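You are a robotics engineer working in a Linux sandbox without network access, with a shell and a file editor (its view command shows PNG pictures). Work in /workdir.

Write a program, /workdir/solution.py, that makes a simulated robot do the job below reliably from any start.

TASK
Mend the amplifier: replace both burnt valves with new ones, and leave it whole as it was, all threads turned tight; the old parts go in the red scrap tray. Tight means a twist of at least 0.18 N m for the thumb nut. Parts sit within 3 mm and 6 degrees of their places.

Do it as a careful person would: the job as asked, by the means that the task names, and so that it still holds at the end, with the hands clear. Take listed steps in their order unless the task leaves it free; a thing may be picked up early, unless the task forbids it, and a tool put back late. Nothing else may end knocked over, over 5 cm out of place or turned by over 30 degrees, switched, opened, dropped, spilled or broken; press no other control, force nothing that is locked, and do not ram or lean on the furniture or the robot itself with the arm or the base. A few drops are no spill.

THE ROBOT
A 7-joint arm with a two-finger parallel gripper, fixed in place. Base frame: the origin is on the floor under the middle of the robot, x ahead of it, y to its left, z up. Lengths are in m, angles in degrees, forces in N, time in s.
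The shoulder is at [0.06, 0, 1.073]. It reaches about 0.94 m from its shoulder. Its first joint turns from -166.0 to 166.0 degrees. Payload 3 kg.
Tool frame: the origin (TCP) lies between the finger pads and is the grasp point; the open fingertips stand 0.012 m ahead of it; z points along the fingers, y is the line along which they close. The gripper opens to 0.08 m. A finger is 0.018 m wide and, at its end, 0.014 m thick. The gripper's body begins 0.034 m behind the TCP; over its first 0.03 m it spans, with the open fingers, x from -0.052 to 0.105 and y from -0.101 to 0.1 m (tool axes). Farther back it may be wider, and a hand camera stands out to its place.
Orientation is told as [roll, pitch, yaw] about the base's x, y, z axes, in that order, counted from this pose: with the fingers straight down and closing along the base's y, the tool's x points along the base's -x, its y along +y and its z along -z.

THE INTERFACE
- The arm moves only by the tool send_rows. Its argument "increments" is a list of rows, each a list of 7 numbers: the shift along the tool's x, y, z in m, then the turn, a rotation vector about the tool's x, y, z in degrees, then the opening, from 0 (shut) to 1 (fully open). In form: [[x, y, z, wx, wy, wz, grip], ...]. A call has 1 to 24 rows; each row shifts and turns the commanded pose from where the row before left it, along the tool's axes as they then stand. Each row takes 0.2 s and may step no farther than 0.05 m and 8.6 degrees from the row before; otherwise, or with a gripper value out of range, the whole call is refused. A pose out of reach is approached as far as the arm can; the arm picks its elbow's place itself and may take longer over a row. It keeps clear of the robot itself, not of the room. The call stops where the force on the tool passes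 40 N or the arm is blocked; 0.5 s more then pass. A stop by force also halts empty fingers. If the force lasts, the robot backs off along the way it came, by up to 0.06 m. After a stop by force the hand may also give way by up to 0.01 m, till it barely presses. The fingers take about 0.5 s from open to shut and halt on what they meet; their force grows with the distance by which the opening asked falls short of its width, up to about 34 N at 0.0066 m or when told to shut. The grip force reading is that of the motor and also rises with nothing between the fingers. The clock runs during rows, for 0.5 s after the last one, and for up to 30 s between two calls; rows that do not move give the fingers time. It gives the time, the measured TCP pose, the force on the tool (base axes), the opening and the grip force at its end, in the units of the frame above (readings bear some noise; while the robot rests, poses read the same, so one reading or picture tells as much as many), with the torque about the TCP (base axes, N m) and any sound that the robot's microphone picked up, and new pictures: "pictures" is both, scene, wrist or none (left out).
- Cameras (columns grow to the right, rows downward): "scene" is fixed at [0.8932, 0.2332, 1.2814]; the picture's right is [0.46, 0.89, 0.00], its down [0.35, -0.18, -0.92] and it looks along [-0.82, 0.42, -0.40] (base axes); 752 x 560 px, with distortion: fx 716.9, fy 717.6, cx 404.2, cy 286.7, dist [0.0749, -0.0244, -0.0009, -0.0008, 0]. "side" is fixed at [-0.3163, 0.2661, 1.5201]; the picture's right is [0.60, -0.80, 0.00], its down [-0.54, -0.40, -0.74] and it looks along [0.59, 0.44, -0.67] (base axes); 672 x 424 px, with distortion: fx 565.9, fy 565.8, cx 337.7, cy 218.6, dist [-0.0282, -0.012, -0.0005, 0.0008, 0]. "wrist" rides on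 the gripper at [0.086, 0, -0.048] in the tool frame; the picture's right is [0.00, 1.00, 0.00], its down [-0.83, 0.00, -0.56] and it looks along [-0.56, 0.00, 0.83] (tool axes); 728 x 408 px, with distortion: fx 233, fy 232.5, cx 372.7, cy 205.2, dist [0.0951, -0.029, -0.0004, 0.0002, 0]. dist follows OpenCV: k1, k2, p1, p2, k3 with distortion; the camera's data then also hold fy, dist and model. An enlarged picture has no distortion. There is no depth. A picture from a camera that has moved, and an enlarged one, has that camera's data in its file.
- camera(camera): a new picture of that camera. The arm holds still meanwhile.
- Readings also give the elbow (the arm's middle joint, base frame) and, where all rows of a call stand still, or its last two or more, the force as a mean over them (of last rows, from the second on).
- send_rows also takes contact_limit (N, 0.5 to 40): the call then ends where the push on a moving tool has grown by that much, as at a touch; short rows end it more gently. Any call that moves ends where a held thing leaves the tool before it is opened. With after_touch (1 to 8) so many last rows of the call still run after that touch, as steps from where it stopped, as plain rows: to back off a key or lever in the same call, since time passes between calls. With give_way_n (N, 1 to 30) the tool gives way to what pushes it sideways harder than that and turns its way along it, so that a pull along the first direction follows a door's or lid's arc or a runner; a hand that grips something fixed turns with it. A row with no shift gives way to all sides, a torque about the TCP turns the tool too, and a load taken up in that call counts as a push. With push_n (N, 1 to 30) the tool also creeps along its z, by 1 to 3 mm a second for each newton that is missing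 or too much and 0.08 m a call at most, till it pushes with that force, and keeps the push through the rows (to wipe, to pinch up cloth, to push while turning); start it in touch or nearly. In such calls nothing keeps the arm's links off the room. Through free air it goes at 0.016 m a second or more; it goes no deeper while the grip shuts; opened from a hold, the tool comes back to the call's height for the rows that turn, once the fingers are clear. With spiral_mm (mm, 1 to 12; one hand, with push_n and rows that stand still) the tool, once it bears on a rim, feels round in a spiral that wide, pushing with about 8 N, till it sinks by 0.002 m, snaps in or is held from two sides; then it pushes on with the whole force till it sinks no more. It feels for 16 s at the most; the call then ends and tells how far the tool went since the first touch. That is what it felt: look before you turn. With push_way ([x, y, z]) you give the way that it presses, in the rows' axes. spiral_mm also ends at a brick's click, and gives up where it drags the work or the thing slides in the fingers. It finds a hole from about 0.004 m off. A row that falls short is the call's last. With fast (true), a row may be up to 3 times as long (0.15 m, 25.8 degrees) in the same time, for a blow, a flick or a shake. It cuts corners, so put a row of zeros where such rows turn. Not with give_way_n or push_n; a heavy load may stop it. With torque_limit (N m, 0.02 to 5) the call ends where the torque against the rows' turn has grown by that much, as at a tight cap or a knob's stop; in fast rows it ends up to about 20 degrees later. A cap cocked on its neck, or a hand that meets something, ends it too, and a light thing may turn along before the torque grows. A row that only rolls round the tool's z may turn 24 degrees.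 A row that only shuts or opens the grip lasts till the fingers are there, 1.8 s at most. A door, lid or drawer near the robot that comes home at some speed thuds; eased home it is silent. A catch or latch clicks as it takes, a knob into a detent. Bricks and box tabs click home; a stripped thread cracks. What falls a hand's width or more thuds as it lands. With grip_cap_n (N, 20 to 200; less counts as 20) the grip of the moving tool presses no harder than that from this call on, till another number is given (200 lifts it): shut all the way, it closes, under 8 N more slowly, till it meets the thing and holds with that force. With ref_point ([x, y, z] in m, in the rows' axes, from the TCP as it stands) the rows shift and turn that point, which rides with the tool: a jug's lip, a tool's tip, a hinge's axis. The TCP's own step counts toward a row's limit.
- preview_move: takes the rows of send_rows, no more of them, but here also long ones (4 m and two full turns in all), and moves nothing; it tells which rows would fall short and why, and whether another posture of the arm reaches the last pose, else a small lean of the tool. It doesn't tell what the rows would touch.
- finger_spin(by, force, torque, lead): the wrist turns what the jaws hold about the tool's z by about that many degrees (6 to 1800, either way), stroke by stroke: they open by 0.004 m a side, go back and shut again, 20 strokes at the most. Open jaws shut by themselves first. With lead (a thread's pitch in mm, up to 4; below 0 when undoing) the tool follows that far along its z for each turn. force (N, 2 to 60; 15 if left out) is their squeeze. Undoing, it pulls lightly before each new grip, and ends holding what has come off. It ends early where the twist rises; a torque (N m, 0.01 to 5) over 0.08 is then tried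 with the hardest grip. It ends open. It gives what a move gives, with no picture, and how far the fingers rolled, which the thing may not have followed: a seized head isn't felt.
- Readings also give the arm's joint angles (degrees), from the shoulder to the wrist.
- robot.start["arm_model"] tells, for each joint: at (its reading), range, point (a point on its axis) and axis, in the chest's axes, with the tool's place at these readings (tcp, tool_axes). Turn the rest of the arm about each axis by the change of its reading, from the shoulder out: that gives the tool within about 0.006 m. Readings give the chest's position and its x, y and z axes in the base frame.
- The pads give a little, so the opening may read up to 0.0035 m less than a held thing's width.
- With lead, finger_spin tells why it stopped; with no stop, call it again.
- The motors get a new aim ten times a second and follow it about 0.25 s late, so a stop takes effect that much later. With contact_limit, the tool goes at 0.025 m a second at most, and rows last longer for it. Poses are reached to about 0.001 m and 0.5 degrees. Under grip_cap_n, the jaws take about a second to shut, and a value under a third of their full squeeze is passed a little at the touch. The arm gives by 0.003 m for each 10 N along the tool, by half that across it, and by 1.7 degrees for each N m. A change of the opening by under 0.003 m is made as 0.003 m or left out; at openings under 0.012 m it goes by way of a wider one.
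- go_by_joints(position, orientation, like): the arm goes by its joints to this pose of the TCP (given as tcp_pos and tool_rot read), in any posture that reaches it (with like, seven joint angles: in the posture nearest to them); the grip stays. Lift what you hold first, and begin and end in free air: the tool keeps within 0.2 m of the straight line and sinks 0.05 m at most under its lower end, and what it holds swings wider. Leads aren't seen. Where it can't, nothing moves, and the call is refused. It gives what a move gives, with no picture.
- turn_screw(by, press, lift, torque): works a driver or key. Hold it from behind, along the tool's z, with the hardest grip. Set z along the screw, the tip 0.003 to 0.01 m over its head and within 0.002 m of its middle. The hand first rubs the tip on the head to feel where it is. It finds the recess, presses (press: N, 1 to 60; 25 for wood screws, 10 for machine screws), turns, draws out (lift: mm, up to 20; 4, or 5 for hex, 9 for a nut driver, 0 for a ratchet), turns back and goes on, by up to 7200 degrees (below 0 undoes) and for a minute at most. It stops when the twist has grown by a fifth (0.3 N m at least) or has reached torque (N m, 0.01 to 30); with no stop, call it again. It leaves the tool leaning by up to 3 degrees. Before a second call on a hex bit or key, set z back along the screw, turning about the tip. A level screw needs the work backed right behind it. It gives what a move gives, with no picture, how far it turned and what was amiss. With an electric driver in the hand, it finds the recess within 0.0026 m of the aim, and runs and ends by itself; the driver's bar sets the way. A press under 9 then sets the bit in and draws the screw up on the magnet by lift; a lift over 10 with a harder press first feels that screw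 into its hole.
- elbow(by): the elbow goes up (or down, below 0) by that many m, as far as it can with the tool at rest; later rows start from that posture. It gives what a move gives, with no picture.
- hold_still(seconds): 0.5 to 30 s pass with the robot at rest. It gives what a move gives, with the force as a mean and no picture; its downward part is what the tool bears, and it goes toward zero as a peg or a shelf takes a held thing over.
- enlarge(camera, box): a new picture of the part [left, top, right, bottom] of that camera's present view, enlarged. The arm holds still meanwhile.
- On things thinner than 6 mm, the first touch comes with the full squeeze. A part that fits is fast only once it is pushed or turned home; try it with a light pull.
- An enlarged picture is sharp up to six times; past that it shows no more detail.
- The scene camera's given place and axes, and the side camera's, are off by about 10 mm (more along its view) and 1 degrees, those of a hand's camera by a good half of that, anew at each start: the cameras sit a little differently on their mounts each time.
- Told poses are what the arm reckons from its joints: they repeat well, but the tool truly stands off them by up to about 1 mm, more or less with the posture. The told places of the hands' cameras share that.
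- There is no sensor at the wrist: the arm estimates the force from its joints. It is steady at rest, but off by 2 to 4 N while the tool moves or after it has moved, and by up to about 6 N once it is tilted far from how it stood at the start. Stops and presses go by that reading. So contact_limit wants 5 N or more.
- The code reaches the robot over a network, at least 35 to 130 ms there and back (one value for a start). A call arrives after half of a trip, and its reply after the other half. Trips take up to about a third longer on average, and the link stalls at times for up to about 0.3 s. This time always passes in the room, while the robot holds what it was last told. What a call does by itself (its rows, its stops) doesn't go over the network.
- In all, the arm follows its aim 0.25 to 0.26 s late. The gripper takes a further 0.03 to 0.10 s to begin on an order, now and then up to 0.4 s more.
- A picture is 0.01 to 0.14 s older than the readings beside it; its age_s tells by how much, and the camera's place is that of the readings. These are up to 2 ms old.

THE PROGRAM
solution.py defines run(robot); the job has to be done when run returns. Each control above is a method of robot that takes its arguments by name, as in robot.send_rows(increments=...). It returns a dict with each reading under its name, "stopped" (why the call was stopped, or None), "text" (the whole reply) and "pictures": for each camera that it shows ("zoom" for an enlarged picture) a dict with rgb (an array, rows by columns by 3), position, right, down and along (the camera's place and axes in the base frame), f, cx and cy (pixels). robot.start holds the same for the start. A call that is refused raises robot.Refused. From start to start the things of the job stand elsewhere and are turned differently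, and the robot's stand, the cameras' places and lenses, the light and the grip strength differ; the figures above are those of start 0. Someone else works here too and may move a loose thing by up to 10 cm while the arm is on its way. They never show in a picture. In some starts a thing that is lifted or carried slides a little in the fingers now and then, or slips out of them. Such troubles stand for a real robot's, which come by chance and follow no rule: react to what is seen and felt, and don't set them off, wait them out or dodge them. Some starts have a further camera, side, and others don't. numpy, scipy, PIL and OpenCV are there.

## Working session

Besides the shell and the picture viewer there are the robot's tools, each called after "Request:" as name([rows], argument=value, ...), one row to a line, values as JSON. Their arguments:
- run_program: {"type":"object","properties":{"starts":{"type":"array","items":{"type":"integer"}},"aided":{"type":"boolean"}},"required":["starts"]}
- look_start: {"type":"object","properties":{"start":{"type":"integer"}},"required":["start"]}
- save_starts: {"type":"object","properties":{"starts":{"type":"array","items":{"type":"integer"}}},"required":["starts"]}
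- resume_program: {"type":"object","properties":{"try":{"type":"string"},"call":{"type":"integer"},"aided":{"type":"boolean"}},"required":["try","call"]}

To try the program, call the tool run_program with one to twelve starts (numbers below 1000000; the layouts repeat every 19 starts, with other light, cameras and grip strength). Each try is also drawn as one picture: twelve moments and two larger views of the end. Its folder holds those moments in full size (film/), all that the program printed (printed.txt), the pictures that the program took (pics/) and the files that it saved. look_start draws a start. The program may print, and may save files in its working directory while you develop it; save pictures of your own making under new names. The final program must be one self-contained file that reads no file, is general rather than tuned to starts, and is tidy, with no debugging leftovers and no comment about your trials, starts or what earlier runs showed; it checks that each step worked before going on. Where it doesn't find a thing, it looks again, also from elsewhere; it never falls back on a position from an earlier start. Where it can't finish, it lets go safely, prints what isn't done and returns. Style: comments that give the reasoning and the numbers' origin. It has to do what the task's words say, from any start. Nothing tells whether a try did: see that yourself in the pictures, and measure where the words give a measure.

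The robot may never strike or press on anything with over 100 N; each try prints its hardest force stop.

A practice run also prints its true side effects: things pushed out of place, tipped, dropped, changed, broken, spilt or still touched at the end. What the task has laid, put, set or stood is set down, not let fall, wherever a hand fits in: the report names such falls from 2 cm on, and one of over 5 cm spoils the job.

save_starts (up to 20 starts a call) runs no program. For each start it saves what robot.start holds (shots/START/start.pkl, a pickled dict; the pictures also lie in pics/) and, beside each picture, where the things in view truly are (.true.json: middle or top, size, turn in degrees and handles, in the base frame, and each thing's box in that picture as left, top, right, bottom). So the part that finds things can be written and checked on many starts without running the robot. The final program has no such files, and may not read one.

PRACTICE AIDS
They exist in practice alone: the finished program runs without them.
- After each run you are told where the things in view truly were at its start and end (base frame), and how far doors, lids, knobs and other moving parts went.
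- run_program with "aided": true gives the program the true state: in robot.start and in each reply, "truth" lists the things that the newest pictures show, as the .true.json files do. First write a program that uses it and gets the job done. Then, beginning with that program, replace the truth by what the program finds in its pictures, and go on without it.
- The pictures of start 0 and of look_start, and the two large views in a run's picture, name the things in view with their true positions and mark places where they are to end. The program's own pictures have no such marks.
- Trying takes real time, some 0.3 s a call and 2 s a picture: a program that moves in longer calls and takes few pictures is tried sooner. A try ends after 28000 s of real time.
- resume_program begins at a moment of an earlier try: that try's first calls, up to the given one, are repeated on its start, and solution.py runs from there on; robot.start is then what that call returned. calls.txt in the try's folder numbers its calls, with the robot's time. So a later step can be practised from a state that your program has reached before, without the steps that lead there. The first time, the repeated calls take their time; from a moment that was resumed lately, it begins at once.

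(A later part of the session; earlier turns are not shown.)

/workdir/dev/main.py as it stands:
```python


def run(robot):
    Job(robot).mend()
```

```bash
cd /workdir/dev; ls -la; wc -l p*.py main.py tape.py; cat build.sh; cat p10_geom.py p15_shapes.py p20_arm.py
```

```text
total 308
drwxr-xr-x 2 agent agent  4096 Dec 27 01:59 .
drwxr-xr-x 8 agent agent  4096 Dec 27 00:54 ..
-rw-r--r-- 1 agent agent  2948 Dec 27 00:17 base0.py
-rwxr-xr-x 1 agent agent   281 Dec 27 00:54 build.sh
-rw-r--r-- 1 agent agent  1680 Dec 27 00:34 dbg.py
-rw-r--r-- 1 agent agent   811 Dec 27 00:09 e1.py
-rw-r--r-- 1 agent agent   705 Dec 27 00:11 e2.py
-rw-r--r-- 1 agent agent   580 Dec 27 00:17 e3.py
-rw-r--r-- 1 agent agent  1459 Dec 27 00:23 e4.py
-rw-r--r-- 1 agent agent   778 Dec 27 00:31 e5.py
-rw-r--r-- 1 agent agent  1710 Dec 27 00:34 e6.py
-rw-r--r-- 1 agent agent  1259 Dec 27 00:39 e7.py
-rw-r--r-- 1 agent agent  1463 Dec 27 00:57 e8.py
-rw-r--r-- 1 agent agent  1589 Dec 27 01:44 e9.py
-rw-r--r-- 1 agent agent 22495 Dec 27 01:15 layouts.pkl
-rwxr-xr-x 1 agent agent   368 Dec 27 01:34 lg
-rw-r--r-- 1 agent agent  4583 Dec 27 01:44 lib.py
-rw-r--r-- 1 agent agent   545 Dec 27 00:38 logpics.py
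-rw-r--r-- 1 agent agent    40 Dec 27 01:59 main.py
-rw-r--r-- 1 agent agent  1604 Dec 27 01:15 mk19.py
-rw-r--r-- 1 agent agent   138 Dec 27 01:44 offline.py
-rw-r--r-- 1 agent agent  2383 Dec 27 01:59 p10_geom.py
-rw-r--r-- 1 agent agent  2654 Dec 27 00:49 p15_shapes.py
-rw-r--r-- 1 agent agent  6868 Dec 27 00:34 p20_arm.py
-rw-r--r-- 1 agent agent  2228 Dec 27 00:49 p25_hand.py
-rw-r--r-- 1 agent agent 14114 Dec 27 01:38 p30_vision.py
-rw-r--r-- 1 agent agent 15510 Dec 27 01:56 p40_things.py
-rw-r--r-- 1 agent agent  9717 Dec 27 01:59 p50_motion.py
-rw-r--r-- 1 agent agent  7919 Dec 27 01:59 p60_plan.py
-rw-r--r-- 1 agent agent 11895 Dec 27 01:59 p70_find.py
-rw-r--r-- 1 agent agent  4710 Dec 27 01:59 p80_handle.py
-rw-r--r-- 1 agent agent  9770 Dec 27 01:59 p85_job.py
-rw-r--r-- 1 agent agent   739 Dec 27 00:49 t1.py
-rw-r--r-- 1 agent agent   896 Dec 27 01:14 t10.py
-rw-r--r-- 1 agent agent  1432 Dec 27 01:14 t11.py
-rw-r--r-- 1 agent agent   160 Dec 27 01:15 t12.py
-rw-r--r-- 1 agent agent  1405 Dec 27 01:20 t13.py
-rw-r--r-- 1 agent agent  1157 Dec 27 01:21 t14.py
-rw-r--r-- 1 agent agent  1242 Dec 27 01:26 t15.py
-rw-r--r-- 1 agent agent   762 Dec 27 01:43 t16.py
-rw-r--r-- 1 agent agent  1093 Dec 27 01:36 t17.py
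-rw-r--r-- 1 agent agent   868 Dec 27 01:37 t18.py
-rw-r--r-- 1 agent agent   328 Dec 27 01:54 t19.py
-rw-r--r-- 1 agent agent   860 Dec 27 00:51 t2.py
-rw-r--r-- 1 agent agent  1668 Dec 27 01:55 t20.py
-rw-r--r-- 1 agent agent  1636 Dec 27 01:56 t21.py
-rw-r--r-- 1 agent agent   716 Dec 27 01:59 t22.py
-rw-r--r-- 1 agent agent   359 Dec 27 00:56 t3.py
-rw-r--r-- 1 agent agent   762 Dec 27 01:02 t4.py
-rw-r--r-- 1 agent agent   563 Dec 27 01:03 t5.py
-rw-r--r-- 1 agent agent  1438 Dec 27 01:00 t6.py
-rw-r--r-- 1 agent agent  1867 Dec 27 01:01 t7.py
-rw-r--r-- 1 agent agent  1933 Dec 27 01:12 t8.py
-rw-r--r-- 1 agent agent   885 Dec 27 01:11 t9.py
-rw-r--r-- 1 agent agent  2755 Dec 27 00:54 tape.py
-rw-r--r-- 1 agent agent  2123 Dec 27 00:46 util.py
   89 p10_geom.py
   76 p15_shapes.py
  141 p20_arm.py
   41 p25_hand.py
  259 p30_vision.py
  320 p40_things.py
  181 p50_motion.py
  136 p60_plan.py
  218 p70_find.py
  109 p80_handle.py
  203 p85_job.py
    4 main.py
   49 tape.py
 1826 total
#!/bin/bash
# build.sh MAIN [run call]: development build
cd /workdir/dev
cat p[0-8][0-9]_*.py $1 tape.py > ../solution.py
if [ -n "$2" ]; then echo "RESUME=('$(basename $(ls -d ../runs/$2*))',$3)" >> ../solution.py; fi
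python3 -m py_compile ../solution.py && wc -l ../solution.py
import copy
from collections import namedtuple

import cv2
import numpy as np
from scipy import ndimage
from scipy.spatial.transform import Rotation

UP = np.array([0.0, 0.0, 1.0])
FINGERS_DOWN = np.diag([-1.0, 1.0, -1.0])      # the tool's axes at roll = pitch = yaw = 0


class GiveUp(Exception):
    """A step failed for good; the message says what was wrong."""


class Mishap(Exception):
    """A step failed in a way that a fresh look at the named thing and another try may mend."""

    def __init__(self, name, message):
        super().__init__(f"{name}: {message}")
        self.name = name


# ---------------------------------------------------------------------------------------------
# Geometry. Lengths are in m, angles in degrees. A pose is a pair (position, rotation matrix).
# ---------------------------------------------------------------------------------------------

def unit(v):
    v = np.asarray(v, float)
    return v / np.maximum(np.linalg.norm(v, axis=-1, keepdims=True), 1e-12)


def turn(axis, angle):
    return Rotation.from_rotvec(np.multiply.outer(angle, unit(axis)), degrees=True).as_matrix()


def rot_x(angle):
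    return turn([1, 0, 0], angle)


def rot_y(angle):
    return turn([0, 1, 0], angle)


def rot_z(angle):
    return turn(UP, angle)


def rotvec(R):
    return Rotation.from_matrix(R).as_rotvec(degrees=True)


def from_rotvec(w):
    return Rotation.from_rotvec(w, degrees=True).as_matrix()


def wrap(angle, centre=0.0):
    return (angle - centre + 180.0) % 360.0 - 180.0 + centre


def heading(v):
    return np.degrees(np.arctan2(v[..., 1], v[..., 0]))


def direction(yaw, pitch=0.0):
    yaw, pitch = np.radians(yaw), np.radians(pitch)
    return np.array([np.cos(yaw) * np.cos(pitch), np.sin(yaw) * np.cos(pitch), np.sin(pitch)])


def angle_between(a, b):
    return np.degrees(np.arccos(np.clip(np.sum(unit(a) * unit(b), -1), -1, 1)))


def swing(a, b):
    """The smallest rotation that takes the direction a to b."""
    return turn(np.cross(a, b), angle_between(a, b))


def down(yaw):
    """The tool pointing straight down; its camera sits on the side opposite to the yaw."""
    return rot_z(yaw) @ FINGERS_DOWN


def lean_and_twist(R):
    """Split a tool rotation into a lean from straight down (rotation vector) and a yaw."""
    lean = swing(-UP, R[:, 2])
    return rotvec(lean), heading(-(lean.T @ R)[:, 0])


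def place(pose, points):
    """Points given in a pose's own frame, in the frame that the pose is given in."""
    return pose[0] + np.asarray(points, float) @ pose[1].T


def local(pose, points):
    return (np.asarray(points, float) - pose[0]) @ pose[1]


def chain(a, b):
    return place(a, b[0]), a[1] @ b[1]


def inverse(pose):
    return -pose[0] @ pose[1], pose[1].T


def ring(radius, z, x=0.0, y=0.0, count=48):
    a = np.linspace(0, 2 * np.pi, count, endpoint=False)
    return np.stack([x + radius * np.cos(a), y + radius * np.sin(a), np.full(count, z)], 1)


def rounded_rectangle(half_x, half_y, radius, z):
    corner = ring(radius, z, count=24)
    return np.vstack([np.roll(corner, -6 * k, 0)[:7] + [sx * (half_x - radius), sy * (half_y - radius), 0]
                      for k, (sx, sy) in enumerate([(1, 1), (-1, 1), (-1, -1), (1, -1)])])


def subdivide(loop, spacing):
    """Evenly spaced points round a closed loop."""
    closed = np.vstack([loop, loop[:1]])
    along = np.concatenate([[0], np.cumsum(np.linalg.norm(np.diff(closed, axis=0), axis=1))])
    at = np.linspace(0, along[-1], max(8, int(along[-1] / spacing)), endpoint=False)
    return np.stack([np.interp(at, along, closed[:, k]) for k in range(3)], 1)


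def silhouette(points, eye):
    """The loop that bounds a convex body, given by points of its surface, as seen from eye."""
    seen = (points - eye) @ swing(UP, points.mean(0) - eye)
    flat = (seen[:, :2] / seen[:, 2:]).astype(np.float32)
    return points[cv2.convexHull(1000 * flat, returnPoints=False)[:, 0]]


# Solids are functions that give the signed distance of points (base frame) from them.

def overshoot(excess):
    return np.linalg.norm(np.maximum(excess, 0), axis=-1) + np.minimum(excess.max(-1), 0)


def box(pose, low, high):
    middle, half = np.add(high, low) / 2, np.subtract(high, low) / 2
    return lambda points: overshoot(np.abs(local(pose, points) - middle) - half)


def cylinder(pose, radius, low, high, x=0.0, y=0.0):
    def distance(points):
        p = local(pose, points) - [x, y, (low + high) / 2]
        return overshoot(np.stack([np.hypot(p[..., 0], p[..., 1]) - radius,
                                   np.abs(p[..., 2]) - (high - low) / 2], -1))
    return distance


def capsule(pose, radius, low, high):
    def distance(points):
        p = local(pose, points)
        return np.linalg.norm(p - np.clip(p, [0, 0, low], [0, 0, high]), axis=-1) - radius
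    return distance


def nearest(solids, points):
    distance = np.full(np.shape(points)[:-1], np.inf)
    for solid in solids:
        distance = np.minimum(distance, solid(points))
    return distance


# ---------------------------------------------------------------------------------------------
# The arm: kinematics from the robot's own model, and straight moves made of rows.
# ---------------------------------------------------------------------------------------------

class Kinematics:
    def __init__(self, start):
        model = start["arm_model"]
        chest, axes = np.array(start["chest position"]), np.array(start["chest axes"]).T
        self.at = np.array(model["at"], float)
        self.low, self.high = np.array(model["range"], float).T
        self.points = chest + np.array(model["point"]) @ axes.T
        self.axes = unit(np.array(model["axis"]) @ axes.T)
        self.tcp = chest + axes @ model["tcp"]
        self.tool = Rotation.from_matrix(axes @ np.array(model["tool_axes"]).T).as_matrix()
        self.shoulder = self.points[0]

    def forward(self, q):
        """Tool poses, and each joint's point and axis, for many sets of joint angles."""
        R, t = np.tile(np.eye(3), (len(q), 1, 1)), np.zeros((len(q), 3))
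        points, axes = [], []
        for j in range(7):
            points.append(R @ self.points[j] + t)
            axes.append(R @ self.axes[j])
            R = R @ turn(self.axes[j], q[:, j] - self.at[j])
            t = points[-1] - R @ self.points[j]
        return R @ self.tcp + t, R @ self.tool, np.stack(points, 1), np.stack(axes, 1)

    def azimuth(self, p):
        return heading(p - self.shoulder)

    def natural(self, p, R):
        """The elbow-up posture to start a search from. Joint 7 undoes the yaw against the reach."""
        azimuth = self.azimuth(p - 0.2 * R[:, 2])
        middle = (self.low[6] + self.high[6]) / 2
        twist = wrap(azimuth - lean_and_twist(R)[1], middle)
        return np.array([azimuth, 25.0, 0.0, 100.0, 0.0, 55.0, twist])

    def solve(self, p, R):
        """Joint angles for many poses, and which of the poses are reached with some reserve."""
        p, R = np.reshape(p, (-1, 3)), np.reshape(R, (-1, 3, 3))
        rest = np.array([self.natural(*pose) for pose in zip(p, R)])
        low, high = self.low + 8.0, self.high - 8.0
        low[3] = ELBOW_STRAIGHTEST
        q = np.clip(rest, low, high)
        for step in range(40):
            tcp, tool, points, axes = self.forward(q)
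            error = np.hstack([p - tcp, 0.2 * np.radians(rotvec(R @ tool.transpose(0, 2, 1)))])
            J = np.concatenate([np.cross(axes, tcp[:, None] - points), 0.2 * axes], 2)
            JT = J.transpose(0, 2, 1)
            inverse = J @ np.linalg.inv(JT @ J + 1e-4 * np.eye(6))
            # Early on, the spare freedom is used to keep the elbow up (joint 3 near zero).
            wish = np.radians(rest - q) * [0, 0, 0.3 * (step < 20), 0, 0, 0, 0]
            move = wish + np.einsum("nij,nj->ni", inverse,
                                    error - np.einsum("nij,nj->ni", JT, wish))
            move *= np.minimum(1.0, 0.35 / np.abs(move).max(1, keepdims=True).clip(1e-9))
            q = np.clip(q + np.degrees(move), low, high)
        return q, np.linalg.norm(error, axis=1) < 0.001


ELBOW_STRAIGHTEST = 38.0    # the arm is stretched out at 27 degrees; this leaves it about 3 mm
FULL_OPENING = 0.08


class Arm:
    def __init__(self, robot):
        self.robot = robot
        self.kin = Kinematics(robot.start)
        self.asked_opening = min(robot.start["opening"], FULL_OPENING)
        self.note(robot.start)

    def note(self, reply):
        self.reply = reply
        self.p = np.array(reply["tcp_pos"], float)
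        self.R = Rotation.from_euler("xyz", reply["tool_rot"], degrees=True).as_matrix() @ FINGERS_DOWN
        self.q = np.array(reply["joint angles"], float)
        self.force = np.array(reply["wrist_force"], float)
        self.opening = reply["opening"]
        return reply

    def send(self, steps, **options):
        """Send rows of six numbers, with the present grip. Returns why they stopped, if they did."""
        rows = [[*map(float, step), self.asked_opening / FULL_OPENING] for step in steps]
        for first in range(0, len(rows), 24):
            reply = self.note(self.robot.send_rows(increments=rows[first:first + 24], **options))
            if reply["stopped"]:
                return reply["stopped"]
            if "out of reach" in reply["text"]:
                return "out of reach"
        return None

    def set_opening(self, opening, **options):
        self.asked_opening = float(np.clip(opening, 0.0, FULL_OPENING))
        return self.send([np.zeros(6)], **options)

    def twist_now(self):
        """The tool's yaw, unwrapped the way that joint 7 is wound."""
        return wrap(lean_and_twist(self.R)[1], self.kin.azimuth(self.p) - self.q[6])

    def path(self, poses, step=0.035, angle=7.5, start=None):
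        """Close poses along straight legs. The wrist turns the way that avoids its end stop."""
        p0, R0 = start or (self.p, self.R)
        lean0, twist0 = lean_and_twist(R0)
        twist0 = self.twist_now() if start is None else wrap(twist0, self.twist_middle(p0))
        out = []
        for p1, R1 in poses:
            lean1, twist1 = lean_and_twist(R1)
            near = abs(wrap(twist1 - twist0)) < 5.0
            twist1 = wrap(twist1, twist0 if near else self.twist_middle(p1))
            sweep = np.linalg.norm(lean1 - lean0) + abs(twist1 - twist0)
            count = int(max(1, np.ceil(np.linalg.norm(p1 - p0) / step), np.ceil(sweep / angle)))
            for s in np.arange(1, count + 1) / count:
                lean, twist = lean0 + s * (lean1 - lean0), twist0 + s * (twist1 - twist0)
                out.append((p0 + s * (p1 - p0), from_rotvec(lean) @ down(twist)))
            p0, lean0, twist0 = p1, lean1, twist1
        return out

    def twist_middle(self, p):
        return self.kin.azimuth(p) - (self.kin.low[6] + self.kin.high[6]) / 2

    def steps(self, path):
        poses = [(self.p, self.R)] + path
        return [np.concatenate([R0.T @ (p1 - p0), rotvec(R0.T @ R1)])
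                for (p0, R0), (p1, R1) in zip(poses, poses[1:])]

    def move(self, p, R=None, step=0.035, **options):
        goal = (np.asarray(p, float), self.R if R is None else R)
        return self.send(self.steps(self.path([goal], step)), **options)

    def settle(self, p, R):
        """Trim away the millimetre or so that joint friction leaves after a move."""
        for _ in range(3):
            if np.linalg.norm(p - self.p) < 0.0004 and np.linalg.norm(rotvec(self.R.T @ R)) < 0.3:
                break
            self.move(p, R)

    def shift(self, by, step=0.002, **options):
        """Shift the commanded pose (base axes). Unlike move, this keeps up a push or a pull."""
        count = int(max(1, np.ceil(np.linalg.norm(by) / step - 1e-6)))
        return self.send([np.concatenate([self.R.T @ by / count, np.zeros(3)])] * count, **options)
```

```bash
cd /workdir/dev; cat p25_hand.py p30_vision.py
```

```text
# ---------------------------------------------------------------------------------------------
# The hand's shape in the tool frame: the data sheet's figures, the rest measured in side views.
# ---------------------------------------------------------------------------------------------

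FINGERTIP = 0.012                       # ahead of the TCP
PAD_HALF_WIDTH, PAD_THICKNESS = 0.009, 0.0145
WRIST_CAMERA = np.array([0.086, 0.0, -0.048])


def skin(sections, spacing):
    """Points on a body given by its rectangular sections (z, x low, x high, y low, y high)."""
    sections = np.array(sections, float)
    levels = np.concatenate([np.linspace(a, b, int(np.ceil(np.abs(b - a)[0] / spacing)) + 1)
                             for a, b in zip(sections, sections[1:])])
    points = []
    for k, (z, x0, x1, y0, y1) in enumerate(levels):
        xs, ys = (np.linspace(a, b, int(np.ceil((b - a) / spacing)) + 1) for a, b in ((x0, x1), (y0, y1)))
        points += [(x, y, z) for x in xs for y in ys if k == 0 or x in (x0, x1) or y in (y0, y1)]
    return np.unique(np.round(points, 5), axis=0)


FINGER = np.vstack([
    skin([(FINGERTIP, -0.009, 0.009, 0, PAD_THICKNESS), (-0.006, -0.009, 0.009, 0, 0.015)], 0.005),
    skin([(-0.006, -0.009, 0.009, 0, 0.015), (-0.024, -0.0105, 0.0105, 0.007, 0.0265),
          (-0.034, -0.0105, 0.0105, 0.012, 0.0265)], 0.011)])
HAND_BODY = np.vstack([
    skin([(-0.034, -0.019, 0.019, -0.101, 0.101), (-0.045, -0.023, 0.023, -0.104, 0.104)], 0.012),
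    skin([(-0.045, -0.023, 0.023, -0.104, 0.104), (-0.125, -0.030, 0.030, -0.104, 0.104)], 0.027),
    skin([(-0.045, -0.053, -0.029, -0.018, 0.018), (-0.086, -0.053, -0.029, -0.018, 0.018)], 0.012),
    skin([(-0.047, 0.084, 0.097, -0.016, 0.016), (-0.072, 0.072, 0.114, -0.016, 0.016),     # camera
          (-0.088, 0.045, 0.100, -0.016, 0.016), (-0.102, 0.02, 0.05, -0.008, 0.008)], 0.012),
    *[ring(0.048, z, count=16) for z in (-0.100, -0.125, -0.150, -0.175)],                  # flange
    *[ring(0.028, z, 0.0, y, 8) for z in (-0.120, -0.150) for y in (-0.072, 0.072)]])       # its lugs
LINK_RADIUS = 0.062


def finger_points(opening):
    one = FINGER + [0, opening / 2, 0]
    return np.stack([one, one * [1, -1, 1]])


# ---------------------------------------------------------------------------------------------
# Seeing: colour classes and templates find a thing, its edges in several views then measure it.
# ---------------------------------------------------------------------------------------------

class View:
    """A picture. mount is the camera's error (shift and turn in its own axes), shared by reference."""

    def __init__(self, picture, mount=None):
        self.picture = picture
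        self.rgb = picture["rgb"].astype(np.float32)
        axes = np.stack([picture["right"], picture["down"], picture["along"]], 1)
        self.told = np.array(picture["position"], float), Rotation.from_matrix(axes).as_matrix()
        self.mount = np.zeros(6) if mount is None else mount
        self.f = np.array([picture["f"], picture.get("fy", picture["f"])])
        self.centre = np.array([picture["cx"], picture["cy"]])
        self.dist = picture.get("dist")
        self.open = np.ones(self.rgb.shape[:2], np.uint8)

    def without(self, bodies, border):
        """The same view, blind where these convex bodies (sets of points) and a border round them are."""
        view = copy.copy(self)
        view.open = self.open.copy()
        for body in bodies:
            hull = cv2.convexHull(self.project(body).astype(np.int32))
            cv2.fillConvexPoly(view.open, hull, 0)
            cv2.polylines(view.open, [hull], True, 0, int(1 + 2 * border * self.scale(body.mean(0))))
        return view

    def pose(self, extra=0.0):
        error = self.mount + extra
        return chain(self.told, (error[:3], from_rotvec(error[3:])))

    def project(self, points, extra=0.0):
        p = local(self.pose(extra), points)
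        xy = np.clip(p[..., :2] / np.maximum(p[..., 2:], 1e-3), -4, 4)
        if self.dist is not None:
            k1, k2, p1, p2, k3 = self.dist
            x, y = xy[..., 0], xy[..., 1]
            r2 = np.minimum(x * x + y * y, 3.3)         # the lens model holds only inside the picture
            xy = xy * (1 + k1 * r2 + k2 * r2 ** 2 + k3 * r2 ** 3)[..., None] + np.stack(
                [2 * p1 * x * y + p2 * (r2 + 2 * x * x), p1 * (r2 + 2 * y * y) + 2 * p2 * x * y], -1)
        return self.centre + self.f * xy

    def scale(self, point):
        """Pixels to the metre at a point's distance."""
        return self.f[0] / max(local(self.pose(), point)[2], 0.03)

    def hit(self, pixel, z):
        """Where a pixel's ray meets the level z."""
        xy = (np.asarray(pixel, float) - self.centre) / self.f
        if self.dist is not None:
            xy = cv2.undistortPoints(xy.reshape(1, 1, 2), np.eye(3), np.array(self.dist))[0, 0]
        eye, axes = self.pose()
        ray = axes @ [*xy, 1.0]
        return eye + ray * (z - eye[2]) / min(ray[2], -1e-3)

    def read(self, pixels, image=None):
        """Colours at a 2-d array of pixels, and whether the scene is in view there."""
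        u, v = pixels.astype(np.float32).transpose(2, 0, 1)
        image = self.rgb if image is None else image
        return (cv2.remap(image, u, v, cv2.INTER_LINEAR, borderMode=cv2.BORDER_REPLICATE),
                cv2.remap(self.open, u, v, cv2.INTER_NEAREST) > 0)

    def read_plane(self, points):
        """Like read, for a grid of points; smoothed to the grid's spacing to take out the grain."""
        pixels = self.project(points)
        spacing = np.median(np.linalg.norm(np.diff(pixels, axis=1), axis=-1))
        return self.read(pixels, cv2.GaussianBlur(self.rgb, (0, 0), max(0.5, 0.4 * spacing)))

    def sees(self, points, solids, margin=-0.0005):
        """Whether the line of sight to each point misses the solids."""
        toward = unit(self.pose()[0] - points)
        steps = np.concatenate([np.arange(0.003, 0.04, 0.003), np.arange(0.04, 0.16, 0.008)])
        return nearest(solids, points[:, None] + steps[:, None] * toward[:, None]).min(1) > margin


def plane(pose, x_range, y_range, z, cell):
    """A level grid of points in a pose's frame; rows run along its y, columns along its x."""
    x, y = np.meshgrid(np.arange(*x_range, cell), np.arange(*y_range, cell))
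    return place(pose, np.stack([x, y, np.full_like(x, z)], -1))


def ramp(value, zero, one):
    return np.clip((value - zero) / (one - zero), 0, 1).astype(np.float32)


class Colours:
    """Soft colour classes. They rest on ratios of the channels, which the light hardly changes.

    Typical (log red/green, log green/blue): grey (0, 0), bench wood (0.21, 0.32), the bar
    (0.35, 0.2), brass (0.19, 0.64), the tray (0.76, 0.07); a camera's cast shifts them by 0.06.
    """

    def __init__(self, rgb, seen=True):
        logs = np.log(rgb + 8.0)
        rg, gb = logs[..., 0] - logs[..., 1], logs[..., 1] - logs[..., 2]
        warmth, hue, self.light = rg + gb, rg - gb, logs.mean(-1)
        woody = seen & (warmth > 0.25) & (warmth < 0.8) & (hue > -0.28) & (hue < 0.0)
        wood_warmth, wood_hue, self.wood_light = (
            np.median(v[woody]) if woody.sum() > 50 else default
            for v, default in ((warmth, 0.53), (hue, -0.11), (self.light, np.median(self.light))))
        self.seen = seen
        hue, warmth = hue - wood_hue, warmth / wood_warmth
        self.red = ramp(hue, 0.35, 0.55) * ramp(gb, 0.4, 0.3) * seen
        self.brown = ramp(hue, 0.08, 0.18) * ramp(hue, 0.6, 0.45) * ramp(warmth, 0.3, 0.5) * ramp(warmth, 2.1, 1.7) * seen
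        self.brass = ramp(hue, -0.06, -0.18) * ramp(warmth, 0.45, 0.65) * seen
        self.wood = ramp(warmth, 0.45, 0.7) * ramp(np.abs(hue), 0.26, 0.16) * ramp(warmth, 2.0, 1.7) * seen
        self.grey = ramp(np.abs(warmth), 0.75, 0.45) * seen
        self.dark = ramp(self.light - self.wood_light, -0.35, -0.8) * seen
        self.pale = self.grey * ramp(self.light - self.wood_light, -0.2, 0.1)


def search(points, cell, radius, score, yaws, count=1, apart=0.02):
    """The best places of a pattern on a grid, as (score, point, yaw against the grid's x).

    score(mean, yaw) rates all places at once; mean(image, shape) averages an image over the part of
    the pattern for which shape(x, y) is true.
    """
    n = int(radius / cell)
    x, y = np.meshgrid(np.arange(-n, n + 1) * cell, np.arange(-n, n + 1) * cell)
    best, best_yaw = np.full(points.shape[:2], -np.inf), np.zeros(points.shape[:2])
    for yaw in yaws:
        c, s = direction(yaw)[:2]

        def mean(image, shape):
            kernel = shape(c * x + s * y, c * y - s * x).astype(np.float32)
            return cv2.filter2D(np.float32(image), -1, kernel / kernel.sum(), borderType=cv2.BORDER_CONSTANT)

        rated = score(mean, yaw)
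        best_yaw[rated > best] = yaw
        best = np.maximum(best, rated)
    best[:n], best[-n:], best[:, :n], best[:, -n:] = [-np.inf] * 4      # the pattern juts out there
    found = []
    for _ in range(count):
        at = np.unravel_index(np.argmax(best), best.shape)
        found.append((best[at], points[at], best_yaw[at]))
        best[np.linalg.norm(points - points[at], axis=-1) < apart] = -np.inf
    return found


def within(x0, x1, y0, y1):
    return lambda x, y: (x >= x0) & (x <= x1) & (y >= y0) & (y <= y1)


def around(r0, r1, x0=0.0):
    return lambda x, y: (np.hypot(x - x0, y) >= r0) & (np.hypot(x - x0, y) <= r1)


# How the inside of an outline differs from its surroundings, in the logarithms of red, green and
# blue (None: in any way). Those whose weights sum to zero are blind to shadows.
DARKER, GREYER = np.array([-0.5, -0.5, -0.5]), np.array([-2.0, 0.0, 2.0])
REDDER, YELLOWER = np.array([1.0, -1.0, 0.0]), np.array([0.5, 0.8, -0.6])


def trace(view, pose, outlines, solids, spacing, extra=0.0):
    """The parts of a thing's outlines that a view shows, one outline at a time.

    Yields points (thing's frame), their pixels, the outward normals there, and the contrast.
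    """
    for loop, contrast, *keep in outlines(local(pose, view.pose(extra)[0])):
        points = subdivide(loop, spacing)
        pixels = view.project(place(pose, points), extra)
        tangent = unit(np.roll(pixels, -1, 0) - np.roll(pixels, 1, 0))
        normal = tangent[:, ::-1] * [1, -1] * np.sign(cv2.contourArea(np.float32(pixels), True))
        use = np.sum(tangent * np.roll(tangent, 1, 0), 1) > 0.9         # corners have no normal
        use &= keep[0](points) if keep else True
        use &= view.read(pixels[None])[1][0] & view.sees(place(pose, points), solids)
        if use.any():
            yield points[use], pixels[use], normal[use], contrast


def hunt(views, outlines, pose, spread, solids):
    """Try many poses round a rough one, ever closer, for the most contrast across the outlines."""
    draws = np.random.default_rng(0).normal(size=(1000, 6))
    for width, shrink in ((0.003, 1.0), (0.002, 0.5), (0.001, 0.25), (0.0005, 0.1)):
        tries = np.vstack([np.zeros(6), draws * spread * shrink])
        p, R = pose[0] + tries[:, :3], from_rotvec(tries[:, 3:]) @ pose[1]
        score = np.zeros(len(tries))
        for view in views:
            size = max(1.0, width * view.scale(pose[0]))
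            image = np.log(cv2.GaussianBlur(view.rgb, (0, 0), size / 2) + 20)
            for points, _, normal, contrast in trace(view, pose, outlines, solids, 0.003):
                pixels = view.project(p[:, None] + points @ R.transpose(0, 2, 1))
                (inside, seen), (outside, also) = (view.read(pixels + k * normal, image) for k in (-size, size))
                step = np.linalg.norm(inside - outside, axis=2) if contrast is None else (inside - outside) @ contrast
                score += np.where(seen & also, np.clip(step, -0.3, 0.8), 0.2).sum(1)
        pose = p[np.argmax(score)], R[np.argmax(score)]
    return pose


def find_edges(view, pose, outlines, reach, solids, extra):
    """Look across a thing's outlines for the picture's edges, up to reach to either side.

    Returns the outlines' points (thing's frame), their normals and edges (pixels), and weights.
    """
    scale = view.scale(pose[0])
    half = max(3.0, reach * scale)
    offsets = np.linspace(-half, half, 2 * int(min(half * 2, 20)) + 1)
    image = np.log(cv2.GaussianBlur(view.rgb, (0, 0), max(0.8, half / 12)) + 20)
    columns = [(np.zeros((0, 3)), np.zeros((0, 2)), np.zeros((0, 2)), np.zeros(0))]
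    for points, pixels, normal, contrast in trace(view, pose, outlines, solids, max(0.0012, 4 / scale), extra):
        colours, seen = view.read(pixels[:, None] + offsets[:, None] * normal[:, None], image)
        inward = -np.gradient(colours, offsets, axis=1)
        strength = np.linalg.norm(inward, axis=2) if contrast is None else inward @ contrast
        peak = np.where((strength[:, 1:-1] >= strength[:, :-2]) & (strength[:, 1:-1] > strength[:, 2:]),
                        (strength * np.exp(-0.7 * (offsets / half) ** 2))[:, 1:-1], 0)
        at = peak.argmax(1) + 1
        a, b, c = (strength[np.arange(len(at)), at + k] for k in (-1, 0, 1))
        fraction = np.clip(0.5 * (a - c) / np.minimum(a - 2 * b + c, -1e-6), -1, 1)
        edge = pixels + (offsets[at] + fraction * (offsets[1] - offsets[0]))[:, None] * normal
        # An edge counts fully from a step of about a fifth of the local brightness on.
        weight = ramp(peak.max(1) * max(1.2, half / 12) * 2.5, 0.03, 0.2)
        columns.append([column[seen.all(1)] for column in (points, normal, edge, weight)])
    return [np.concatenate(column) for column in zip(*columns)]


def fit(views, outlines, pose, spread, reaches, solids=(), calibrate=False):
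    """Move a thing's pose till its outlines lie on the edges in all views.

    spread says how far the pose may be off (shift along and turn about the base's axes). Each
    view may shift by 0.3 mm and 0.05 degrees of its own, for the arm's posture errors; with
    calibrate, the hand camera's mount error (6 mm, 0.6 degrees by the data sheet) is solved too.
    Returns the pose and the share of the outlines that found their edge.
    """
    mount = [0.006] * 3 + [0.6] * 3 if calibrate else [1e-7] * 6
    own = [slice(12 + 6 * k, 18 + 6 * k) for k in range(len(views))]
    x, first, share = np.zeros(own[-1].stop), pose, 0.0
    for reach in reaches:
        # While the mount is still unknown, each view has to find its edges by itself.
        slack = reach if calibrate and reach > 0.002 else 0.0003
        sigma = np.concatenate([spread, mount] + [[slack] * 3 + [0.05] * 3] * len(views))
        edges = [find_edges(view, pose, outlines, reach, solids, x[6:12] + x[part])
                 for view, part in zip(views, own)]
        for tolerance in np.geomspace(reach, reach / 5, 5):
            normal_matrix, gradient = np.eye(len(x)), x / sigma
            good, total = 0.0, 0
            for view, part, (points, normal, edge, weight) in zip(views, own, edges):
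                camera, world = view.pose(x[6:12] + x[part]), place(pose, points)
                seen = local(camera, world)
                miss = np.sum((view.project(world, x[6:12] + x[part]) - edge) * normal, 1) * seen[:, 2] / view.f[0]
                slope = np.column_stack([normal, -np.sum(normal * seen[:, :2], 1) / seen[:, 2]])
                pull = slope @ camera[1].T
                J = np.zeros((len(points), len(x)))
                J[:, :6] = np.hstack([pull, np.radians(np.cross(world - pose[0], pull))])
                J[:, 6:12] = J[:, part] = np.hstack([-slope, np.radians(np.cross(slope, seen))])
                J *= sigma
                # Neighbouring points share their errors, so each counts as a loose measurement.
                w = weight / (1 + (miss / tolerance) ** 2) ** 2 / max(0.0005, 2 * tolerance) ** 2
                normal_matrix += J.T @ (w[:, None] * J)
                gradient += J.T @ (w * miss)
                good += np.sum(np.sqrt(weight) * (np.abs(miss) < np.maximum(0.0005, seen[:, 2] / view.f[0])))
                total += len(points)
            x -= sigma * np.linalg.solve(normal_matrix, gradient)
            pose, share = (first[0] + x[:3], from_rotvec(x[3:6]) @ first[1]), good / max(total, 30)
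    if calibrate:
        views[0].mount += x[6:12]
    return pose, share
```

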